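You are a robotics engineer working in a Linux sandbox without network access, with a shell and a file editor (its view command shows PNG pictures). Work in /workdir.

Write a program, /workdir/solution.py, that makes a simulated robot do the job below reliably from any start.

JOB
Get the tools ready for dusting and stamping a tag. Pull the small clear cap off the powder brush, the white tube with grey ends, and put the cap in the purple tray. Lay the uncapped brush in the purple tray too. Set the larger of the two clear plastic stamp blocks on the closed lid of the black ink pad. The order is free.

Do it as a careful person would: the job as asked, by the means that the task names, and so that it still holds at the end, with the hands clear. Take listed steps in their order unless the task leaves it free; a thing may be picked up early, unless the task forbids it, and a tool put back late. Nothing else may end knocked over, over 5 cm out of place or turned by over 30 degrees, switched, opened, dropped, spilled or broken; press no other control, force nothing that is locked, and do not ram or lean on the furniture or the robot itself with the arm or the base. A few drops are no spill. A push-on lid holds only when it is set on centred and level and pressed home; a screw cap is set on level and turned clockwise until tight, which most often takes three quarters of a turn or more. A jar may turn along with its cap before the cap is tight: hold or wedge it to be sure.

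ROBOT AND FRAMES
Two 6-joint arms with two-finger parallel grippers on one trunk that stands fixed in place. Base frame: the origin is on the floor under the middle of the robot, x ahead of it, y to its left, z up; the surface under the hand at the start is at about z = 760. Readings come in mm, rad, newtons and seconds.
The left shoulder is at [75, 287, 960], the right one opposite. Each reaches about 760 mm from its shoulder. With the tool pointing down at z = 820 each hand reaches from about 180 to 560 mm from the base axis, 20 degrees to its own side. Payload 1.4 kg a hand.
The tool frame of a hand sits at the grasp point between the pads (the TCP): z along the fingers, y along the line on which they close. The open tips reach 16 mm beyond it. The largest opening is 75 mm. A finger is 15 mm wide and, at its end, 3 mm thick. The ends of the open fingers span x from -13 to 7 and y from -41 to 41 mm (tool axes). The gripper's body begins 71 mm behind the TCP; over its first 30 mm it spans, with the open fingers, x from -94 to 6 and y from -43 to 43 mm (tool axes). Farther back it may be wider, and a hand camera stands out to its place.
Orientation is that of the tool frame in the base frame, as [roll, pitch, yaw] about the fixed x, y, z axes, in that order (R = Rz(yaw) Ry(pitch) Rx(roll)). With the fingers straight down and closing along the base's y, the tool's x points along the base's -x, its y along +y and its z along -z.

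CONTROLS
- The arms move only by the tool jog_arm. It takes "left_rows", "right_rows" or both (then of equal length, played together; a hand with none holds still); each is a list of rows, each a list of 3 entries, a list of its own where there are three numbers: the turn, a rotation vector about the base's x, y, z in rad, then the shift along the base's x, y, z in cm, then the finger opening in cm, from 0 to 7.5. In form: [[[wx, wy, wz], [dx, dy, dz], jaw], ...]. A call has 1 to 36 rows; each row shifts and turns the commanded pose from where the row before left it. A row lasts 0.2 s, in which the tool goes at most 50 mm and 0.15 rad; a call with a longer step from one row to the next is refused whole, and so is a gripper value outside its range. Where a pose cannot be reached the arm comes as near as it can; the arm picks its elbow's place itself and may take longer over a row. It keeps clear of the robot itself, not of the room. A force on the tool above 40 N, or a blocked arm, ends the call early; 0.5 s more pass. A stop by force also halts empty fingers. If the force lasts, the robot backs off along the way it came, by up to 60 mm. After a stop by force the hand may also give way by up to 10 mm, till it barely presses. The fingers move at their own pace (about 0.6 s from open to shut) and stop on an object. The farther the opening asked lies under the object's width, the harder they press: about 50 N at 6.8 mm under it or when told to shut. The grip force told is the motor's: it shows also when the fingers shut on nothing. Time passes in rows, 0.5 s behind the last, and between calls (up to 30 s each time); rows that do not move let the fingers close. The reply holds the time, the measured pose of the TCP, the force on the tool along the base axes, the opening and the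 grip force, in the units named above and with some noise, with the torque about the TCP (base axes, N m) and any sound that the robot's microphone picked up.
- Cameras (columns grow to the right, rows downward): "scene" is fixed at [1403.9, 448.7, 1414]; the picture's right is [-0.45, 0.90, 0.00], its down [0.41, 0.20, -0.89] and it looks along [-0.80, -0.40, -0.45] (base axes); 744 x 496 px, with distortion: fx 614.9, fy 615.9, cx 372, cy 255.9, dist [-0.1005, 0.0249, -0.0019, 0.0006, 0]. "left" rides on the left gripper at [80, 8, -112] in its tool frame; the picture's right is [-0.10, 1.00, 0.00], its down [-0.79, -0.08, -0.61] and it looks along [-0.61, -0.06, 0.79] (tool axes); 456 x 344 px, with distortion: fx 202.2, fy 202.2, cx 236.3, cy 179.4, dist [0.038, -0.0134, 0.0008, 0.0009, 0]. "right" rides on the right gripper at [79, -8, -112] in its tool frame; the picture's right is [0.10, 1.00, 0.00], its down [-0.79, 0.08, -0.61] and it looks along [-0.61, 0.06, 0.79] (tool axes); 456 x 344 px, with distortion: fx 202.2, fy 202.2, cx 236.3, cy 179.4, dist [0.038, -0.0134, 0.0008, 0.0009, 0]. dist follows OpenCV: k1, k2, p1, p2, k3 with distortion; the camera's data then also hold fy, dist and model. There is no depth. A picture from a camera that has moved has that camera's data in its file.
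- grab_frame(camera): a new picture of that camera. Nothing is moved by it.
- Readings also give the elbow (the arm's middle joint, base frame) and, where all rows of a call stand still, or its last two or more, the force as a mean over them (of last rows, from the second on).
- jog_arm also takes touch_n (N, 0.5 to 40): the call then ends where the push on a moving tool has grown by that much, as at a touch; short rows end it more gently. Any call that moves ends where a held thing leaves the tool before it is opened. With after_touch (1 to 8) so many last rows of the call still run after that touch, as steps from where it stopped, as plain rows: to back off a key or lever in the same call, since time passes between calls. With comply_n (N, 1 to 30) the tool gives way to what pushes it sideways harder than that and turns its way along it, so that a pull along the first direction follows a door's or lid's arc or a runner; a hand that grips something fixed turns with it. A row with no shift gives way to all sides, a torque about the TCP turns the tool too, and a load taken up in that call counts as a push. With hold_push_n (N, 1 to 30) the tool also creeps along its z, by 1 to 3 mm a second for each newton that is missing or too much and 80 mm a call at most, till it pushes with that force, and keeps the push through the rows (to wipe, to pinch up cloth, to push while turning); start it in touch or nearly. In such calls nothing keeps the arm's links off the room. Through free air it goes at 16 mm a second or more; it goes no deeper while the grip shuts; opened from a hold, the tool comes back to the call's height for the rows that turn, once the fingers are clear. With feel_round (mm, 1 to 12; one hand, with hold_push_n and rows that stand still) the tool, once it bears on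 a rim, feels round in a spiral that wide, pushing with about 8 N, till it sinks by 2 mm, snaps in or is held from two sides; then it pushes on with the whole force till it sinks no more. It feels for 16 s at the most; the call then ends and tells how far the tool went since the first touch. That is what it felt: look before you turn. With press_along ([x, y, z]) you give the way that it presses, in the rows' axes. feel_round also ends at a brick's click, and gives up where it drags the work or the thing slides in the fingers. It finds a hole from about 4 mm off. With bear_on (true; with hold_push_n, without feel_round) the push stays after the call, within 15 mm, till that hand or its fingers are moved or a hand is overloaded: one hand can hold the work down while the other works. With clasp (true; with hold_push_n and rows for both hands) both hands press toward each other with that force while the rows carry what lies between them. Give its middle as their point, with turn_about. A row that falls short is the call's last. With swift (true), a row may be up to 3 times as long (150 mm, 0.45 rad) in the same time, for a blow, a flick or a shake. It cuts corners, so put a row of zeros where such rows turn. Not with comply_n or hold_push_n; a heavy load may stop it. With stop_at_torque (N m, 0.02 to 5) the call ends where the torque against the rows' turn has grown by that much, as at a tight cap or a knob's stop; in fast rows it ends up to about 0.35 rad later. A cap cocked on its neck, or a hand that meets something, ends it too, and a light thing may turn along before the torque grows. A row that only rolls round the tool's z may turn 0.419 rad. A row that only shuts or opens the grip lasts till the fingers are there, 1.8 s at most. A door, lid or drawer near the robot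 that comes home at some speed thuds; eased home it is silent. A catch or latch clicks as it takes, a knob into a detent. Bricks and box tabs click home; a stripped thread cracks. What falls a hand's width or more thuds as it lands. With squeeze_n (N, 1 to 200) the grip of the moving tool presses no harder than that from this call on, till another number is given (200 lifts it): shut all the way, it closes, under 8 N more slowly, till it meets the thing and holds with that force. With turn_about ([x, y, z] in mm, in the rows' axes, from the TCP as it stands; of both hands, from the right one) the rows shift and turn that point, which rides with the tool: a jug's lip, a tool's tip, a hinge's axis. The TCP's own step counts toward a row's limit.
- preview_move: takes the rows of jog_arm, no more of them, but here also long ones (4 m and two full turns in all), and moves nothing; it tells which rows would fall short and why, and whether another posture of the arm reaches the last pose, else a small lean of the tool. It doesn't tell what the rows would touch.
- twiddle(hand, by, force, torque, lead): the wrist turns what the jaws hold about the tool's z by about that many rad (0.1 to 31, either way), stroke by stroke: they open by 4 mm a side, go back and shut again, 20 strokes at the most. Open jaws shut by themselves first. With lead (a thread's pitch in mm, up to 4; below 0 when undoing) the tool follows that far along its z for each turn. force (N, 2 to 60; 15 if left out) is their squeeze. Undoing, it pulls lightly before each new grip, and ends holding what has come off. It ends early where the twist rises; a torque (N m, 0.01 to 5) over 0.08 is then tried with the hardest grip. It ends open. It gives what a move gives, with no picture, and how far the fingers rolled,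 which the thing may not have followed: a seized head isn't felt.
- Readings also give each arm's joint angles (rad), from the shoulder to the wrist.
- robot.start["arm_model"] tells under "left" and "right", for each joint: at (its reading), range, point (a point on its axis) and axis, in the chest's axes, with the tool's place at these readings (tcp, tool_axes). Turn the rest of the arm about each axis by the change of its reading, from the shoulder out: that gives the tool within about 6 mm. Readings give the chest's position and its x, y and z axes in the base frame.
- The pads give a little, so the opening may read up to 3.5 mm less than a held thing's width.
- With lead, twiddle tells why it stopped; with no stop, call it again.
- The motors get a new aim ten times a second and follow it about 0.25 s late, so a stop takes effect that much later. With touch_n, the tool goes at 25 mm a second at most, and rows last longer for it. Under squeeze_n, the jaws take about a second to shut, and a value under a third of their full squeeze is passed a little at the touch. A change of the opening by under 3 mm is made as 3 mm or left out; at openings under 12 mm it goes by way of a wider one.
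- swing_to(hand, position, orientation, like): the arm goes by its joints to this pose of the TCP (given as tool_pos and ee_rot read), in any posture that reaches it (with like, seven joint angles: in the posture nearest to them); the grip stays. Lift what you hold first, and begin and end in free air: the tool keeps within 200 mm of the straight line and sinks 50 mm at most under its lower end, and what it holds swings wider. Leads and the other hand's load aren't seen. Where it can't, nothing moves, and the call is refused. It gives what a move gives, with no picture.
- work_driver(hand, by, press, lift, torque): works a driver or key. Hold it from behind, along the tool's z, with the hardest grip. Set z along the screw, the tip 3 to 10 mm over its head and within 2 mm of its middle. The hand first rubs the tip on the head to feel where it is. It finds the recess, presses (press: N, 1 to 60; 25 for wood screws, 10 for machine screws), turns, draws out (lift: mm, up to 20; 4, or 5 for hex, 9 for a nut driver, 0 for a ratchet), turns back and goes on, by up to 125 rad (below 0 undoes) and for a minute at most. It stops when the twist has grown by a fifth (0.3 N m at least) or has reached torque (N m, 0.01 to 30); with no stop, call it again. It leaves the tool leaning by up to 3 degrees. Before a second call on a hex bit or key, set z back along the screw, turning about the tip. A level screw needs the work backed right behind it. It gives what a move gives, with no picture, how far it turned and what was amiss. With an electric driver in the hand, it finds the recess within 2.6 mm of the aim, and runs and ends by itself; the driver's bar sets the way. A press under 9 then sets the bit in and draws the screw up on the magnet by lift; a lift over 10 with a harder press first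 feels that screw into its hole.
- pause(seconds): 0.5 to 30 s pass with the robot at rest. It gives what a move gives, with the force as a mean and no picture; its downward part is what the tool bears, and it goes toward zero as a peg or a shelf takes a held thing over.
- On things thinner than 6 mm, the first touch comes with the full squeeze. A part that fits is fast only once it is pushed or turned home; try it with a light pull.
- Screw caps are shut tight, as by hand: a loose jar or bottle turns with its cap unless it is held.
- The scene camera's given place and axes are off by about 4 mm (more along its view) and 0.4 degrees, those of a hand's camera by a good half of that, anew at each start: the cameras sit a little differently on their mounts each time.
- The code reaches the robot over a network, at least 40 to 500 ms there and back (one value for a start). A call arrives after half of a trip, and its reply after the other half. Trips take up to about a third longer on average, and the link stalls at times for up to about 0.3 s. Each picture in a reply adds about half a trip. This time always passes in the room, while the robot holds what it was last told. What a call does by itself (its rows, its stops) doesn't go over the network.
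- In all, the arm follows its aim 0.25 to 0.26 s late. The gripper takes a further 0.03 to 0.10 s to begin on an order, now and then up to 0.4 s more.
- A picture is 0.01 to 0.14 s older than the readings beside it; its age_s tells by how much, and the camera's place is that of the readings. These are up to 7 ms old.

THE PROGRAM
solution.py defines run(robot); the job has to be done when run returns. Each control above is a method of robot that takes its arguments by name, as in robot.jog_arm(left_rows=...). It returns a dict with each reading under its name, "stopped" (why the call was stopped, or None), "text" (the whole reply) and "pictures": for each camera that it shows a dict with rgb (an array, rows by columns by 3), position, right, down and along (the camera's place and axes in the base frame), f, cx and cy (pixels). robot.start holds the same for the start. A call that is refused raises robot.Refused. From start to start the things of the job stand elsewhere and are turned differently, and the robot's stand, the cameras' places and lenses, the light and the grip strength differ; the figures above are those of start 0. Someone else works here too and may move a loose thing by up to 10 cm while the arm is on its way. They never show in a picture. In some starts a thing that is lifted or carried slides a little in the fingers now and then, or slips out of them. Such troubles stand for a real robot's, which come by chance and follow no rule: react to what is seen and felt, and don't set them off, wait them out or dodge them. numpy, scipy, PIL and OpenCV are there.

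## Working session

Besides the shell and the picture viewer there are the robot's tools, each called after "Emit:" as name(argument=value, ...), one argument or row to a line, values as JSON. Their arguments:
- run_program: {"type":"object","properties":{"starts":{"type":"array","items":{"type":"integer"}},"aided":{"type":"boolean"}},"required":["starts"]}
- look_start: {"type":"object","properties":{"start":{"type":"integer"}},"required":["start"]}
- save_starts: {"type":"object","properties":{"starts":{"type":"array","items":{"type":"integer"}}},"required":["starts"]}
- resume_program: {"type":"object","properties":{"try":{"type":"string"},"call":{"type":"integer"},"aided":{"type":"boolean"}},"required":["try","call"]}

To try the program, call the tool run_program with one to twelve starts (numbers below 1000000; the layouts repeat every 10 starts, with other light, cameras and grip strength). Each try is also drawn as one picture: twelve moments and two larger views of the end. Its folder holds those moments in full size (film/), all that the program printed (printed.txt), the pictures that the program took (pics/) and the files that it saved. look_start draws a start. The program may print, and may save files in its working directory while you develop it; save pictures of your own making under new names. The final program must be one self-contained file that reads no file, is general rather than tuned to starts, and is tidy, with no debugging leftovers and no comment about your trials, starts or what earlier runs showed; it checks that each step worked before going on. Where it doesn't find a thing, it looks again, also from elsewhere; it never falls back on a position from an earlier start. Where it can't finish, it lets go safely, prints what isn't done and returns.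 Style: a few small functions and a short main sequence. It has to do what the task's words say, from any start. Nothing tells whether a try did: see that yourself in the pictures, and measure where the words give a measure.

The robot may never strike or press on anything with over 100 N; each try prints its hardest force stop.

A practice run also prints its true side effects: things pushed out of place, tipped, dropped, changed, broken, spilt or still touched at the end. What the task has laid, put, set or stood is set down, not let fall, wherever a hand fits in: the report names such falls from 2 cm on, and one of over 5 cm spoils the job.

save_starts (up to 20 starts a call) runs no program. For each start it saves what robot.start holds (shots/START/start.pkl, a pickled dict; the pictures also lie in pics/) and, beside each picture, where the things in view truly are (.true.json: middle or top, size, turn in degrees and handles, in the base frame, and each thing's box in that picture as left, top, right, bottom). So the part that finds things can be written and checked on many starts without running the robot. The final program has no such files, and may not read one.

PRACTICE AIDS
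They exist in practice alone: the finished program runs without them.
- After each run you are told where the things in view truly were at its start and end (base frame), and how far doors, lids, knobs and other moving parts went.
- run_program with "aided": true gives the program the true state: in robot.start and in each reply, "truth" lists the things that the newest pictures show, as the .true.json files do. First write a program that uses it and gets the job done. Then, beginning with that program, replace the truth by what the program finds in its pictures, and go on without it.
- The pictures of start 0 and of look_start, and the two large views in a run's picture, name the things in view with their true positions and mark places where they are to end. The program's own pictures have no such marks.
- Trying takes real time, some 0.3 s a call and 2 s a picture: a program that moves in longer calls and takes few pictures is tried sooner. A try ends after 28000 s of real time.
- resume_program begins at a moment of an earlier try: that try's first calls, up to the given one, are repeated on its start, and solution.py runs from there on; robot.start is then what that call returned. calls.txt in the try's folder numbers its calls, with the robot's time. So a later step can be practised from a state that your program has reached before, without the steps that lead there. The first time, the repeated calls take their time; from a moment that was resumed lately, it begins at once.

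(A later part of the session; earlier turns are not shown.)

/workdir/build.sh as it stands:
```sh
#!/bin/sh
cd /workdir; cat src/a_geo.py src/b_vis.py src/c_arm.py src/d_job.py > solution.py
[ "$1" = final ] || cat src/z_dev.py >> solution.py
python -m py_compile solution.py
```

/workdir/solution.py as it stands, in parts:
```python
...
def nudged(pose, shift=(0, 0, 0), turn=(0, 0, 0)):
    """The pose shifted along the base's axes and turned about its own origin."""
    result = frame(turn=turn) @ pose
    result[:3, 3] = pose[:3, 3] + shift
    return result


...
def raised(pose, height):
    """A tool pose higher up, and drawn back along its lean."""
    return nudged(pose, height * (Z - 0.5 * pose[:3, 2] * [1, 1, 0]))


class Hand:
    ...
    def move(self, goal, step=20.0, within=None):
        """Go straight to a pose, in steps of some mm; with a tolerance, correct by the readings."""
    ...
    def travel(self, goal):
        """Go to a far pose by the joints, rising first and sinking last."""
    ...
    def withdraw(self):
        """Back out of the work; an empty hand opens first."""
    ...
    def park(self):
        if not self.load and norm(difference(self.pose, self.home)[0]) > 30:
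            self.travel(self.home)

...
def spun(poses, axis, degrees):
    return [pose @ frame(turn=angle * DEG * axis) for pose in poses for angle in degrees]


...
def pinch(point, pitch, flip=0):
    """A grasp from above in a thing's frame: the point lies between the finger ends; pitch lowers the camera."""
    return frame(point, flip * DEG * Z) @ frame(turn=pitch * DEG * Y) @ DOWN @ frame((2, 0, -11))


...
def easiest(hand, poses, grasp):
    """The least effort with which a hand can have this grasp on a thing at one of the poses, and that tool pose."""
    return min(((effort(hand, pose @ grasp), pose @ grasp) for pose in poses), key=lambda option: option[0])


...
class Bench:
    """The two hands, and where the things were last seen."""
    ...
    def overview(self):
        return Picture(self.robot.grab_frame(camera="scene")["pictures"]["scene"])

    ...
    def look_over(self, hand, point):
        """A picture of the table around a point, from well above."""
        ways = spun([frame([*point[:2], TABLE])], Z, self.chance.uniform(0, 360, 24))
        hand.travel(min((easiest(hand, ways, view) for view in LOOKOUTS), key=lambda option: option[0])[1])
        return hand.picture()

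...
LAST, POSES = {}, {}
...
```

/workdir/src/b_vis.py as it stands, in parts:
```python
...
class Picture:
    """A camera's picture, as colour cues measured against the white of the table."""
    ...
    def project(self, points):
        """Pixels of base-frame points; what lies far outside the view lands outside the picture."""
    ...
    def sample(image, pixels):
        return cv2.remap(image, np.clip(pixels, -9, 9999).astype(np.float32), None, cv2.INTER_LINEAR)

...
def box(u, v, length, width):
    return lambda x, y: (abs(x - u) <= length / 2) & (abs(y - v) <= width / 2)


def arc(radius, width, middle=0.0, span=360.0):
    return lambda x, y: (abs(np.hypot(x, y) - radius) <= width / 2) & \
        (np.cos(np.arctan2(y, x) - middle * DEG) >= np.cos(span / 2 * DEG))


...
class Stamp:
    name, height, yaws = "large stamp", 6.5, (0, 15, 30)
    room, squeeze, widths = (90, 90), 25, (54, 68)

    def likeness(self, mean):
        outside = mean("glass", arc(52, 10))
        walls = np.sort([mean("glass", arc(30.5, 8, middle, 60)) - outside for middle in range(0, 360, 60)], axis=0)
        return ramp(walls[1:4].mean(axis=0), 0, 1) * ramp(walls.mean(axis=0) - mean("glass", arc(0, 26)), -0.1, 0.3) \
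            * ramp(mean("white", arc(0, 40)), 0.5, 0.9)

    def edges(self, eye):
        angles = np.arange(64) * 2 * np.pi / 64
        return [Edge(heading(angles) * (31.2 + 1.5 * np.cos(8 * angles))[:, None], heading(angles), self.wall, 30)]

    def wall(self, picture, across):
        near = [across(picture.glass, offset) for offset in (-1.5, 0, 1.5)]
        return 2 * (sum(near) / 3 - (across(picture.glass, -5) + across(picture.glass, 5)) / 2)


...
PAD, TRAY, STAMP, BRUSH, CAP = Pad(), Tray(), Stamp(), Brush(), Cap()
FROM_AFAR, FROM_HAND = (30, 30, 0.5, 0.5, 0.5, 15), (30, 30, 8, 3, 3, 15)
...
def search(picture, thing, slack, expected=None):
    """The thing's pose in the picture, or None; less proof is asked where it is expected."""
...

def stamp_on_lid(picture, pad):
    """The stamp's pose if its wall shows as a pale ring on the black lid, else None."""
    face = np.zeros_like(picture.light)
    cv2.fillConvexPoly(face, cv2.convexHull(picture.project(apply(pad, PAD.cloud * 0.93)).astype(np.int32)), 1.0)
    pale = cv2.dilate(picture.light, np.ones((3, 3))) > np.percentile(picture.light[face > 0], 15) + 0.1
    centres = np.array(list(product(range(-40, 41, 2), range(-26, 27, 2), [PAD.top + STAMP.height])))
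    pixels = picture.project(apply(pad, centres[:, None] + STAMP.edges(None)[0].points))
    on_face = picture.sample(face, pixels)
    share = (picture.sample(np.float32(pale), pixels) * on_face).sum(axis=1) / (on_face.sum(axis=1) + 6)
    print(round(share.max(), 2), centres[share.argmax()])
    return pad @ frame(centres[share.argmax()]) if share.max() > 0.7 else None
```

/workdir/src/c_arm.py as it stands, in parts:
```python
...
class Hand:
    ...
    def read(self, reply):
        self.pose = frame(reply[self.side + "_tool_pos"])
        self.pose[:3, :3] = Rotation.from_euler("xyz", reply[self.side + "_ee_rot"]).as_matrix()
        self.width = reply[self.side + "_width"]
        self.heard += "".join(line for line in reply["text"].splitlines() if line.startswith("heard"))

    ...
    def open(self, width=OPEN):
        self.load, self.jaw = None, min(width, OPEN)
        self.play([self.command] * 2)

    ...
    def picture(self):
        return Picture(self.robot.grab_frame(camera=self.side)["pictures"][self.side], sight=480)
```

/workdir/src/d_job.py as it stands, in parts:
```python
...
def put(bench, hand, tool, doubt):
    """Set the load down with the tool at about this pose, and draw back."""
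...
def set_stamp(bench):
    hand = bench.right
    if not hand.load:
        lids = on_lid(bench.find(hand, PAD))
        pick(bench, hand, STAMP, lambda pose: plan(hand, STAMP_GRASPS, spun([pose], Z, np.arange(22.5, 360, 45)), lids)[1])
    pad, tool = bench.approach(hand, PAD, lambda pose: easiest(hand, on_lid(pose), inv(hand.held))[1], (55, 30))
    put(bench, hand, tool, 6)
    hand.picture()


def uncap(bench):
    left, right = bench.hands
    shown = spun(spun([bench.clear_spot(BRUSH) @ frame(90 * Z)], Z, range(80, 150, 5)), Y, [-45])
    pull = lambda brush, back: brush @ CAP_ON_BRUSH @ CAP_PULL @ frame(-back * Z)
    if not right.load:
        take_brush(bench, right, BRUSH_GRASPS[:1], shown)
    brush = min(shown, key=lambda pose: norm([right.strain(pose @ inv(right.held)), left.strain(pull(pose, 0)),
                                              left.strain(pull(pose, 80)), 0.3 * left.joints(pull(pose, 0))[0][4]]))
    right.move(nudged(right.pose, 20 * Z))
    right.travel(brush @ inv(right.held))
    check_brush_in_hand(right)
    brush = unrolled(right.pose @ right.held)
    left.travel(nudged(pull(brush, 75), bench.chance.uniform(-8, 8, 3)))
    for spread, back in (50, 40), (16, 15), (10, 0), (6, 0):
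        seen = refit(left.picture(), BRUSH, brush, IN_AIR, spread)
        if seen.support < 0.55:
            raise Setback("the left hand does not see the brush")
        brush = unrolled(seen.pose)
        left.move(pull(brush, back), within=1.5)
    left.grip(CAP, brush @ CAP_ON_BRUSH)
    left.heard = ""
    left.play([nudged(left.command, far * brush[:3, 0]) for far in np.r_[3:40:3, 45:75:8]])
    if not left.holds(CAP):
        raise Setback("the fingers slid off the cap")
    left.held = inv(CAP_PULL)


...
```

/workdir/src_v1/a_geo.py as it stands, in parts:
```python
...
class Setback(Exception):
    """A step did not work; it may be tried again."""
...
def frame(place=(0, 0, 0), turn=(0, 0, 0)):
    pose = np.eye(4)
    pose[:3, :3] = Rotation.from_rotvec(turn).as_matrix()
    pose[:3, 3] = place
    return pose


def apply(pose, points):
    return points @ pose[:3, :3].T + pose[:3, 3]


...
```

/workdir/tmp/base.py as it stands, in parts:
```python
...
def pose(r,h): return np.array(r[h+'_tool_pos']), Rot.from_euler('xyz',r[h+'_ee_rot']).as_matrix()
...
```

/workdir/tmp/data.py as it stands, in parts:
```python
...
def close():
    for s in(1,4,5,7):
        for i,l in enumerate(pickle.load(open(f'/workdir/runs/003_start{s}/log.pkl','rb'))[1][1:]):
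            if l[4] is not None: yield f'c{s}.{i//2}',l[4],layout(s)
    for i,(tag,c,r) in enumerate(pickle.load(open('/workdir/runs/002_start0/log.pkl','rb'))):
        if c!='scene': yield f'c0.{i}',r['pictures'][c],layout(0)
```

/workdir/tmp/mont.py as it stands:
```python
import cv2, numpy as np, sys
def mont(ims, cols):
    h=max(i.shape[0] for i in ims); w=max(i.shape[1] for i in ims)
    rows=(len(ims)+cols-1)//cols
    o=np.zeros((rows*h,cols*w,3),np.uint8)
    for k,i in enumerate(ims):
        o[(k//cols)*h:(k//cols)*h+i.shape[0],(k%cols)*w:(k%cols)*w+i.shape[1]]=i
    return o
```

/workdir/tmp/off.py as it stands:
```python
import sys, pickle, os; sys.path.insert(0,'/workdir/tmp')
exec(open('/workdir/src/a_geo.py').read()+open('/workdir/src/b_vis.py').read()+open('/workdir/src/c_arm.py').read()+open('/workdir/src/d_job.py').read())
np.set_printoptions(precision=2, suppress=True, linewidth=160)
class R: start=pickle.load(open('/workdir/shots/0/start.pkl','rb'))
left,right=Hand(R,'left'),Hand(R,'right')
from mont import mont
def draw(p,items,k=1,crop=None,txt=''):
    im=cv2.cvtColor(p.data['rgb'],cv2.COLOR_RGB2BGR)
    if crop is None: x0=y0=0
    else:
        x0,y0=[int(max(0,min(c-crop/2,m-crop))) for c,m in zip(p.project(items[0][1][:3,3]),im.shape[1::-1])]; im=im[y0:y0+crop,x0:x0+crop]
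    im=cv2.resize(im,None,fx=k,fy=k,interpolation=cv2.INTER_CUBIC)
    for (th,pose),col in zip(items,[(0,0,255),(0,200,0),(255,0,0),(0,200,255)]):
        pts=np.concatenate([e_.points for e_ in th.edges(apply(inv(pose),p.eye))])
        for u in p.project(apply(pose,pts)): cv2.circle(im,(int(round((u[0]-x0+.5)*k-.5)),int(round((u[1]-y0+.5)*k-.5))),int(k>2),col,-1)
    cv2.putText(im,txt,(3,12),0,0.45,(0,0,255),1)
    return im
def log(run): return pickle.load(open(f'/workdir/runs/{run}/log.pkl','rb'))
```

View /workdir/tmp/m0.png

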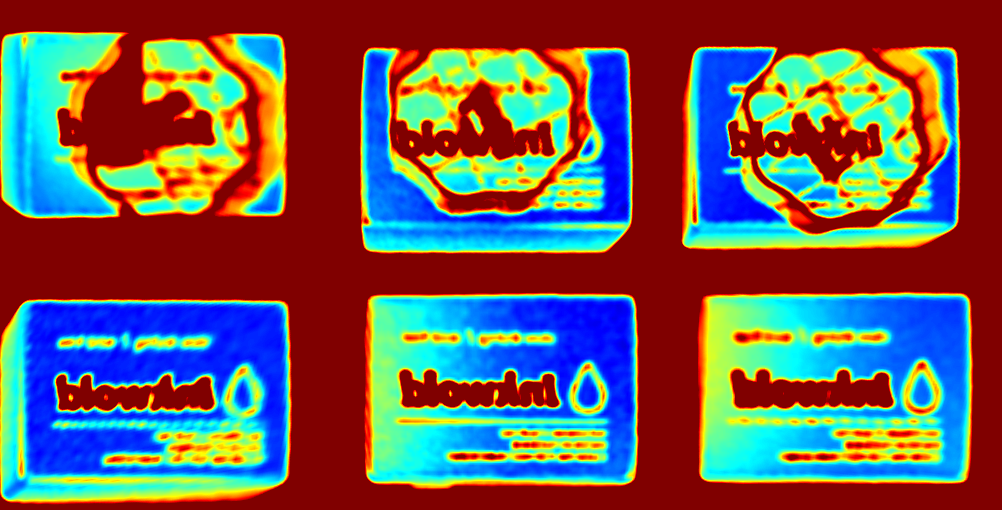

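```bash
cd /workdir && python - <<'EOF'
s=open('src/b_vis.py').read()
a=s.index("def stamp_on_lid")
s=s[:a]+'''def stamp_on_lid(picture, pad):
    """The stamp's pose if its wall shows as a pale ring on the black lid, else None."""
    cells = np.stack(np.meshgrid(np.arange(-45, 46), np.arange(-30, 31), [PAD.top + STAMP.height]), axis=-1)[:, :, 0]
    view = picture.sample(picture.light, picture.project(apply(pad, cells)))
    gloss = cv2.morphologyEx(view, cv2.MORPH_OPEN, np.ones((15, 15)))
    lid = np.float32(gloss < 0.35)
    pale = cv2.dilate(np.float32(view > gloss + 0.07), np.ones((3, 3))) * lid
    wall = np.float32(arc(STAMP.radius, 2)(*np.mgrid[-35:36, -35:36]))
    count = lambda image: cv2.filter2D(image, -1, wall / wall.sum(), borderType=cv2.BORDER_CONSTANT)
    share = count(pale) / np.maximum(count(lid), 0.5)
    print(round(share.max(), 2), cells[np.unravel_index(share.argmax(), share.shape)])
    return pad @ frame(cells[np.unravel_index(share.argmax(), share.shape)]) if share.max() > 0.7 else None
'''
s=s.replace("(31.2 + 1.5 *","(self.radius + 1.5 *").replace('''    name, height, yaws = "large stamp", 6.5, (0, 15, 30)''','''    name, height, yaws, radius = "large stamp", 6.5, (0, 15, 30), 31.2''')
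open('src/b_vis.py','w').write(s)
EOF
cat > tmp/t1.py <<'EOF'
exec(open('/workdir/tmp/off.py').read())
import data
for r,i,j in [('008_start0',7,6),('008_start1',20,19),('008_start2',22,21),('008_start0',8,6),('008_start0',9,6),('008_start2',23,21),('008_start1',4,0),('008_start1',1,0)]:
    L=log(r); e=L[i]; p=Picture(e['data']); pad=search(p,PAD,FROM_HAND,L[j]['result'][0][2] if j else None)
    print(r,i,end=' '); pad is not None and stamp_on_lid(p,pad)
print('empty')
for n,c,T in list(data.close())[::3]:
    p=Picture(c,300); pad=search(p,PAD,FROM_HAND)
    if pad is not None and norm(pad[:3,3]-p.eye)<300: stamp_on_lid(p,pad)
EOF
OMP_NUM_THREADS=1 python tmp/t1.py
```

```text
008_start0 7 0.96 [ 3.  2. 15.]
008_start1 20 0.99 [-5. -4. 15.]
008_start2 22 0.99 [-1.  3. 15.]
008_start0 8 0.98 [-10.   7.  15.]
008_start0 9 0.97 [-6.  9. 15.]
008_start2 23 0.43 [45. 30. 15.]
008_start1 4 0.82 [22. -5. 15.]
008_start1 1 0.72 [-17. -13.  15.]
empty
0.78 [-13.  30.  15.]
0.85 [31.  1. 15.]
0.81 [34.  1. 15.]
0.77 [14. 27. 15.]
0.79 [ 1. 30. 15.]
0.78 [ 1. 29. 15.]
0.79 [ 2. 30. 15.]
0.85 [32.  1. 15.]
0.72 [-14. -16.  15.]
0.79 [-2. 30. 15.]
0.85 [-14.   6.  15.]
```

```bash
cd /workdir && python - <<'EOF'
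s=open('src/b_vis.py').read()
s=s.replace("    lid = np.float32(gloss < 0.35)\n","    lid = cv2.erode(np.float32(gloss < 0.35), np.ones((9, 9)))\n")
s=s.replace("pale = cv2.dilate(np.float32(view > gloss + 0.07), np.ones((3, 3))) * lid","pale = (view > gloss + 0.07) * lid")
s=s.replace("share = count(pale) / np.maximum(count(lid), 0.5)","share = count(pale) / np.maximum(count(lid), 0.4) * box(0, 0, 56, 32)(cells[..., 0], cells[..., 1])")
open('src/b_vis.py','w').write(s)
EOF
OMP_NUM_THREADS=1 python tmp/t1.py | cut -d[ -f1 | tr '\n' ';'
```

```text
008_start0 7 0.94 ;008_start1 20 0.96 ;008_start2 22 0.93 ;008_start0 8 0.9 ;008_start0 9 0.79 ;008_start2 23 0.32 ;008_start1 4 0.68 ;008_start1 1 0.69 ;empty;0.54 ;0.69 ;0.64 ;0.63 ;0.64 ;0.6 ;0.53 ;0.68 ;0.57 ;0.67 ;0.7 ;
```

```bash
cd /workdir && python - <<'EOF'
s=open('src/b_vis.py').read()
s=s.replace("    print(round(share.max(), 2), cells[np.unravel_index(share.argmax(), share.shape)])\n","").replace("if share.max() > 0.7 else None","if share.max() > 0.8 else None")
open('src/b_vis.py','w').write(s)
EOF
./build.sh; cat >> solution.py <<'EOF'
def _run(robot):
    b = Bench(robot); left, right = b.hands
    left.jaw = right.jaw = 0.0
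    left.open()
    robot.pause(seconds=3)
    right.load = BRUSH
    left.withdraw(); left.park()
    right.travel(nudged(right.pose, (-20, -120, 40)))
    b.overview()
    cap = [t for t in LAST["truth"] if t["name"] == "brush cap"]
    print(cap)
    c = np.array(cap[0]["centre"]) if cap else np.array([400, 0, 760.])
    for k in range(4):
        b.look_over(left, c + np.r_[b.chance.uniform(-60, 60, 2), 0])
    for pitch in (10, 30):
        tool = easiest(left, spun([frame(c)], Z, range(0, 360, 15)), pinch((0, 0, 0), pitch))[1]
        left.travel(raised(tool, 75)); left.picture()
        left.move(raised(tool, 35)); left.picture()
        left.move(raised(tool, 75))
EOF
grep -n pop runs/008_start0/notes.txt runs/008_start1/notes.txt
```

```text
runs/008_start0/notes.txt:23:[87 t116 p18] SOUND ['heard: pop']
runs/008_start1/notes.txt:38:[114 t192 p31] SOUND ['heard: pop']
```

Emit:
resume_program(
  try="008_start0",
  call=88,
  aided=true,
)

```text
start 0: the program ran to its end; ended at 158 s after 26 calls; force stops 0; side effects: powder brush/cap on the floor; powder brush is still touched; picture: runs/009_start0/film.png
truly, at the start (base frame, mm): anti-static powder brush middle [472.0, -137.0, 776.0], turned -143.0 degrees; powder tray top [607.0, 162.0, 763.0], turned 84.0 degrees; large clear stamp middle [394.0, -18.0, 766.0], turned 178.0 degrees; ink pad lid middle [290.0, -191.0, 772.0], turned -135.0 degrees; gel pen middle [162.0, -621.0, 764.0], turned -137.0 degrees; heat tool cord middle [399.0, -616.0, 768.0]; tweezer arm middle [489.0, -485.0, 768.0], turned to -0.0 degrees (shut 0.0, open 4.0); cross-lock tweezers middle [507.0, -493.0, 770.0], turned -51.0 degrees; gel pen middle [226.0, -704.0, 764.0], turned -128.0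 degrees; heat tool middle [539.0, -397.0, 792.0], turned -35.0 degrees; watermark ink pad middle [290.0, -191.0, 767.0], turned -135.0 degrees; heat tool switch middle [531.0, -357.0, 792.0], turned to -0.0 degrees (shut 0.0, open -22.0); card strip middle [35.0, -672.0, 760.0], turned -132.0 degrees; card strip middle [81.0, -718.0, 760.0], turned -137.0 degrees; wire stand middle [593.0, -435.0, 773.0], turned to -0.0 degrees (shut 0.0, open 62.0); brush cap middle [494.0, -187.0, 774.0], turned -143.0 degrees
truly, at the end (base frame, mm): anti-static powder brush middle [404.0, -173.0, 894.0], turned -43.0 degrees; powder tray top [607.0, 162.0, 763.0], turned 84.0 degrees; large clear stamp middle [291.0, -190.0, 784.0], turned -160.0 degrees; ink pad lid middle [291.0, -190.0, 772.0], turned -135.0 degrees; watermark ink pad middle [291.0, -190.0, 767.0], turned -135.0 degrees; heat tool switch middle [531.0, -357.0, 792.0], turned to -0.0 degrees (shut 0.0, open -22.0); heat tool middle [539.0, -397.0, 792.0], turned -35.0 degrees; powder tray middle [607.0, 162.0, 770.0], turned 84.0 degrees; right powder box latch middle [712.0, -239.0, 811.0], turned to -0.0 degrees (shut 0.0, open 100.0); craft mat middle [672.0, -318.0, 761.0], turned -135.0 degrees; cross-lock tweezers middle [507.0, -493.0, 770.0], turned -51.0 degrees; wire stand middle [593.0, -435.0, 773.0], turned to -0.0 degrees (shut 0.0, open 62.0); tweezer arm middle [489.0, -485.0, 768.0], turned to -0.0 degrees (shut 0.0, open 4.0); powder box lid middle [741.0, -151.0, 815.0], turned -108.0 degrees; embossing powder box middle [741.0, -151.0, 789.0], turned -108.0 degrees; heart tag middle [713.0, -351.0, 763.0], turned -114.0 degrees
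truly, parts that move: tweezer arm turns from 0 (shut) to 4 (open) degrees: -0 at the start, -0 to -0 on the way, -0 at the end; heat tool switch turns from 0 (shut) to -22 (open) degrees: -0 at the start, -0 to -0 on the way, -0 at the end; wire stand turns from 0 (shut) to 62 (open) degrees: -0 at the start, -0 to -0 on the way, -0 at the end; left powder box latch turns from 0 (shut) to 100 (open) degrees: -0 at the start, -0 to -0 on the way, -0 at the end; right powder box latch turns from 0 (shut) to 100 (open) degrees: -0 at the start, -0 to -0 on the way, -0 at the end
[]
```

Emit:
resume_program(
  try="008_start1",
  call=115,
  aided=true,
)

```text
start 1: the program ran to its end; ended at 240 s after 26 calls; force stops 0; side effects: powder brush/cap on the floor; powder brush is still touched; picture: runs/010_start1/film.png
truly, at the start (base frame, mm): anti-static powder brush middle [542.0, -137.0, 776.0], turned -143.0 degrees; powder tray top [682.0, 103.0, 763.0], turned 21.0 degrees; large clear stamp middle [257.0, -128.0, 766.0], turned -96.0 degrees; ink pad lid middle [361.0, -191.0, 772.0], turned -135.0 degrees; gel pen middle [233.0, -621.0, 764.0], turned -137.0 degrees; gel pen middle [296.0, -704.0, 764.0], turned -128.0 degrees; card strip middle [106.0, -672.0, 760.0], turned -132.0 degrees; card strip middle [152.0, -718.0, 760.0], turned -137.0 degrees; heat tool cord middle [470.0, -616.0, 768.0]; watermark ink pad middle [361.0, -191.0, 767.0], turned -135.0 degrees; tweezer arm middle [560.0, -485.0, 768.0], turned to -0.0 degrees (shut 0.0, open 4.0); cross-lock tweezers middle [577.0, -493.0, 770.0], turned -51.0 degrees; punch lever middle [318.0, -855.0, 818.0], turned to -0.0 degrees (shut 0.0, open 18.0);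 circle punch middle [317.0, -854.0, 785.0], turned 135.0 degrees; heat tool middle [610.0, -397.0, 792.0], turned -35.0 degrees; heat tool switch middle [602.0, -357.0, 792.0], turned to -0.0 degrees (shut 0.0, open -22.0)
truly, at the end (base frame, mm): anti-static powder brush middle [415.0, -147.0, 877.0], turned -57.0 degrees; powder tray top [682.0, 103.0, 763.0], turned 21.0 degrees; large clear stamp middle [358.0, -196.0, 784.0], turned -68.0 degrees; ink pad lid middle [360.0, -191.0, 772.0], turned -135.0 degrees; watermark ink pad middle [360.0, -191.0, 767.0], turned -135.0 degrees; heat tool switch middle [602.0, -357.0, 792.0], turned to -0.0 degrees (shut 0.0, open -22.0); heat tool middle [610.0, -397.0, 792.0], turned -35.0 degrees; powder tray middle [682.0, 103.0, 770.0], turned 21.0 degrees; right powder box latch middle [782.0, -239.0, 811.0], turned to -0.0 degrees (shut 0.0, open 100.0); craft mat middle [743.0, -318.0, 761.0], turned -135.0 degrees; wire stand middle [663.0, -435.0, 773.0], turned to -0.0 degrees (shut 0.0, open 62.0); powder box lid middle [812.0, -151.0, 815.0], turned -108.0 degrees; embossing powder box middle [812.0, -151.0, 789.0], turned -108.0 degrees; left powder box latch middle [841.0, -63.0, 811.0], turned to -0.0 degrees (shut 0.0, open 100.0)
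truly, parts that move: tweezer arm turns from 0 (shut) to 4 (open) degrees: -0 at the start, -0 to -0 on the way, -0 at the end; punch lever turns from 0 (shut) to 18 (open) degrees: -0 at the start, -0 to -0 on the way, -0 at the end; heat tool switch turns from 0 (shut) to -22 (open) degrees: -0 at the start, -0 to -0 on the way, -0 at the end; wire stand turns from 0 (shut) to 62 (open) degrees: -0 at the start, -0 to -0 on the way, -0 at the end; right powder box latch turns from 0 (shut) to 100 (open) degrees: -0 at the start, -0 to -0 on the way, -0 at the end; left powder box latch turns from 0 (shut) to 100 (open) degrees: -0 at the start, -0 to -0 on the way, -0 at the end
[]
```

```bash
cd /workdir && rm -f tmp/m0.png; ls runs/009_start0/film; cat runs/009_start0/notes.txt; python - <<'EOF'
import cv2,glob,sys
sys.path.insert(0,'tmp')
from mont import mont
ims=[cv2.imread(f) for r in ('009_start0','010_start1') for f in sorted(glob.glob(f'runs/{r}/film/*'))[:3]]
cv2.imwrite('tmp/m0.png',mont([cv2.resize(i,(620,413)) for i in ims],3))
EOF
```

```text
00_0s.png
01_17s.png
02_28s.png
03_46s.png
04_59s.png
05_70s.png
06_87s.png
07_101s.png
08_112s.png
09_134s.png
10_142s.png
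11_158s.png
[1 t119 p-1] SOUND ['heard: thud, thud']
```

View /workdir/tmp/m0.png

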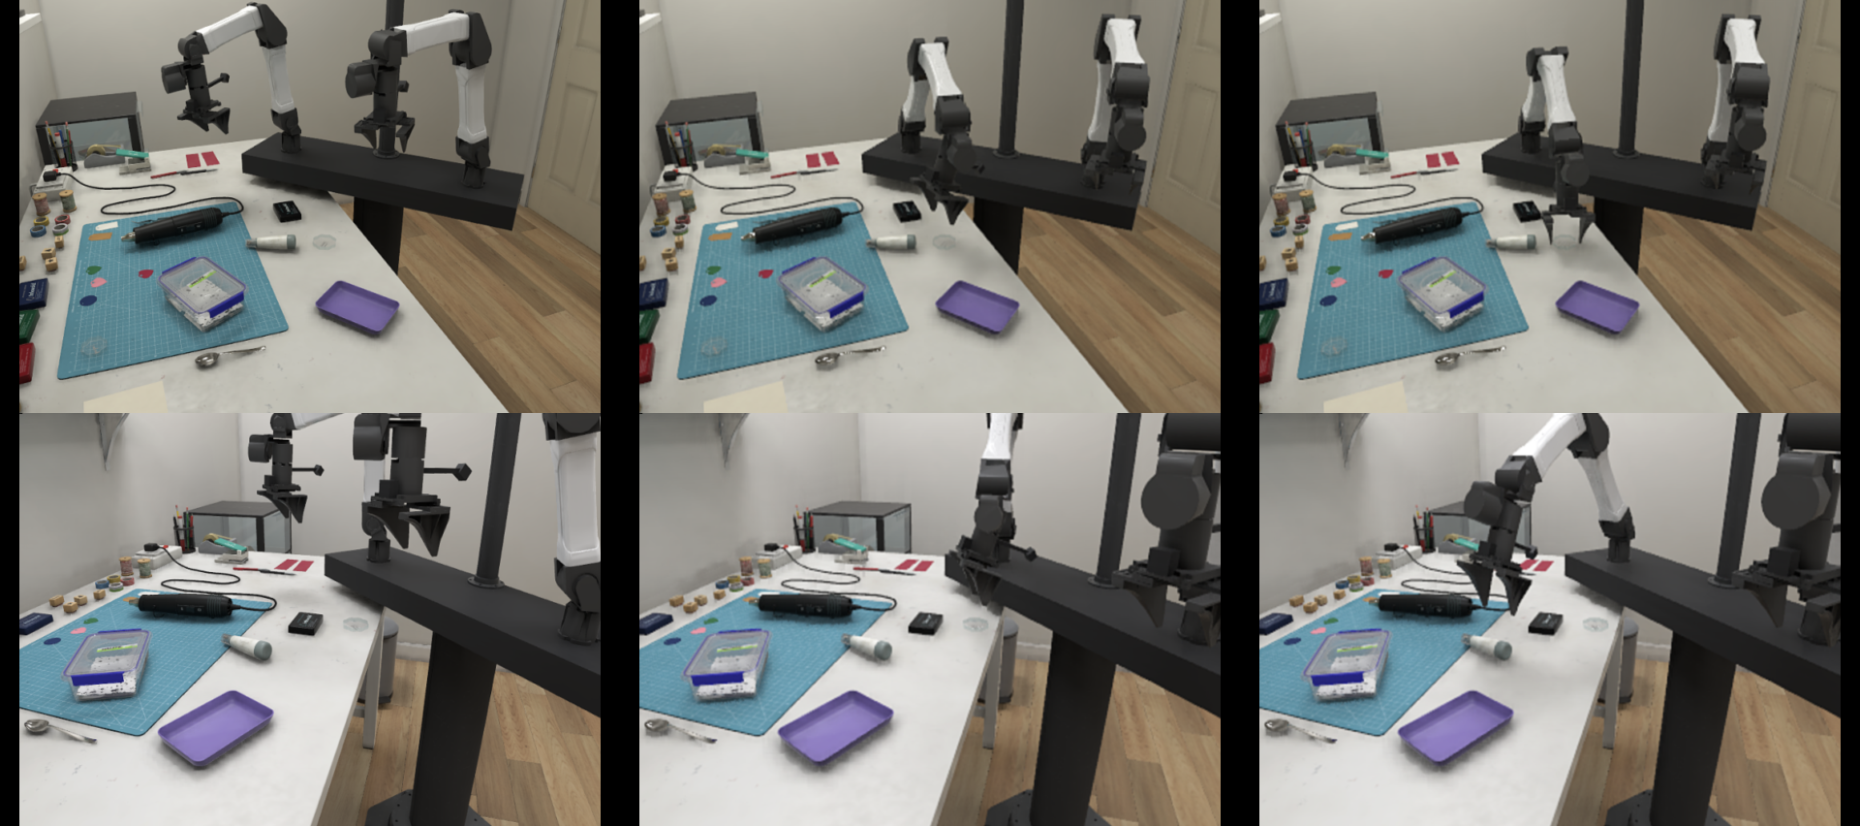

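```bash
cd /workdir && python - <<'EOF'
s=open('src/d_job.py').read()
s=s.replace('''    put(bench, hand, tool, 6)
    hand.picture()


def uncap''','''    put(bench, hand, tool, 6)
    picture = hand.picture()
    pad = search(picture, PAD, FROM_HAND, pad)
    if pad is None or stamp_on_lid(picture, pad) is None:
        raise Setback("the stamp is not on the lid")


def uncap''')
s=s.replace("np.r_[3:40:3, 45:75:8]","np.r_[3:25:3, 28:53:6]")
open('src/d_job.py','w').write(s)
EOF
./build.sh; cat > tmp/sumr.py <<'EOF'
"""python tmp/sumr.py NNN : the notable lines of each run's notes"""
import sys,glob,re
for d in sorted(glob.glob(f'/workdir/runs/{sys.argv[1]}_start*'),key=lambda d:int(d.split('start')[-1])):
    N=open(d+'/notes.txt').read().splitlines(); print('==',d.split('/')[-1],N[-1].split(']')[0])
    for l in N:
        m=re.search(r'(search|refit) \w+ .* (\d\.\d\d) ?(\[.*\])?',l)
        big=m and m.group(3) and max(abs(float(x)) for x in m.group(3).strip('[]').split())>(38 if 'refit left' in l else 28 if 'search' in l else 8)
        if 'STOP' in l: print('  ',re.sub(r'; the commanded pose.*? one','',l)[:130], re.findall(r"\(\[([^\]]*)\], \[[^\]]*\], ([\d.]+)",l))
        elif ('SETBACK' in l and 'stopped' not in l) or 'thud' in l or big or (m and float(m.group(2))<float(sys.argv[2] if len(sys.argv)>2 else .55)): print('  ',l[:150])
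    print('   grips',[l.split()[-1] for l in N if ' grip ' in l],'touch',[(l.split()[-1].strip('[]'),max(float(x) for x in re.findall(r', (-?[\d.]+)\)',l))) for l in N if ' touch ' in l])
EOF
```

```text
(no output)
```

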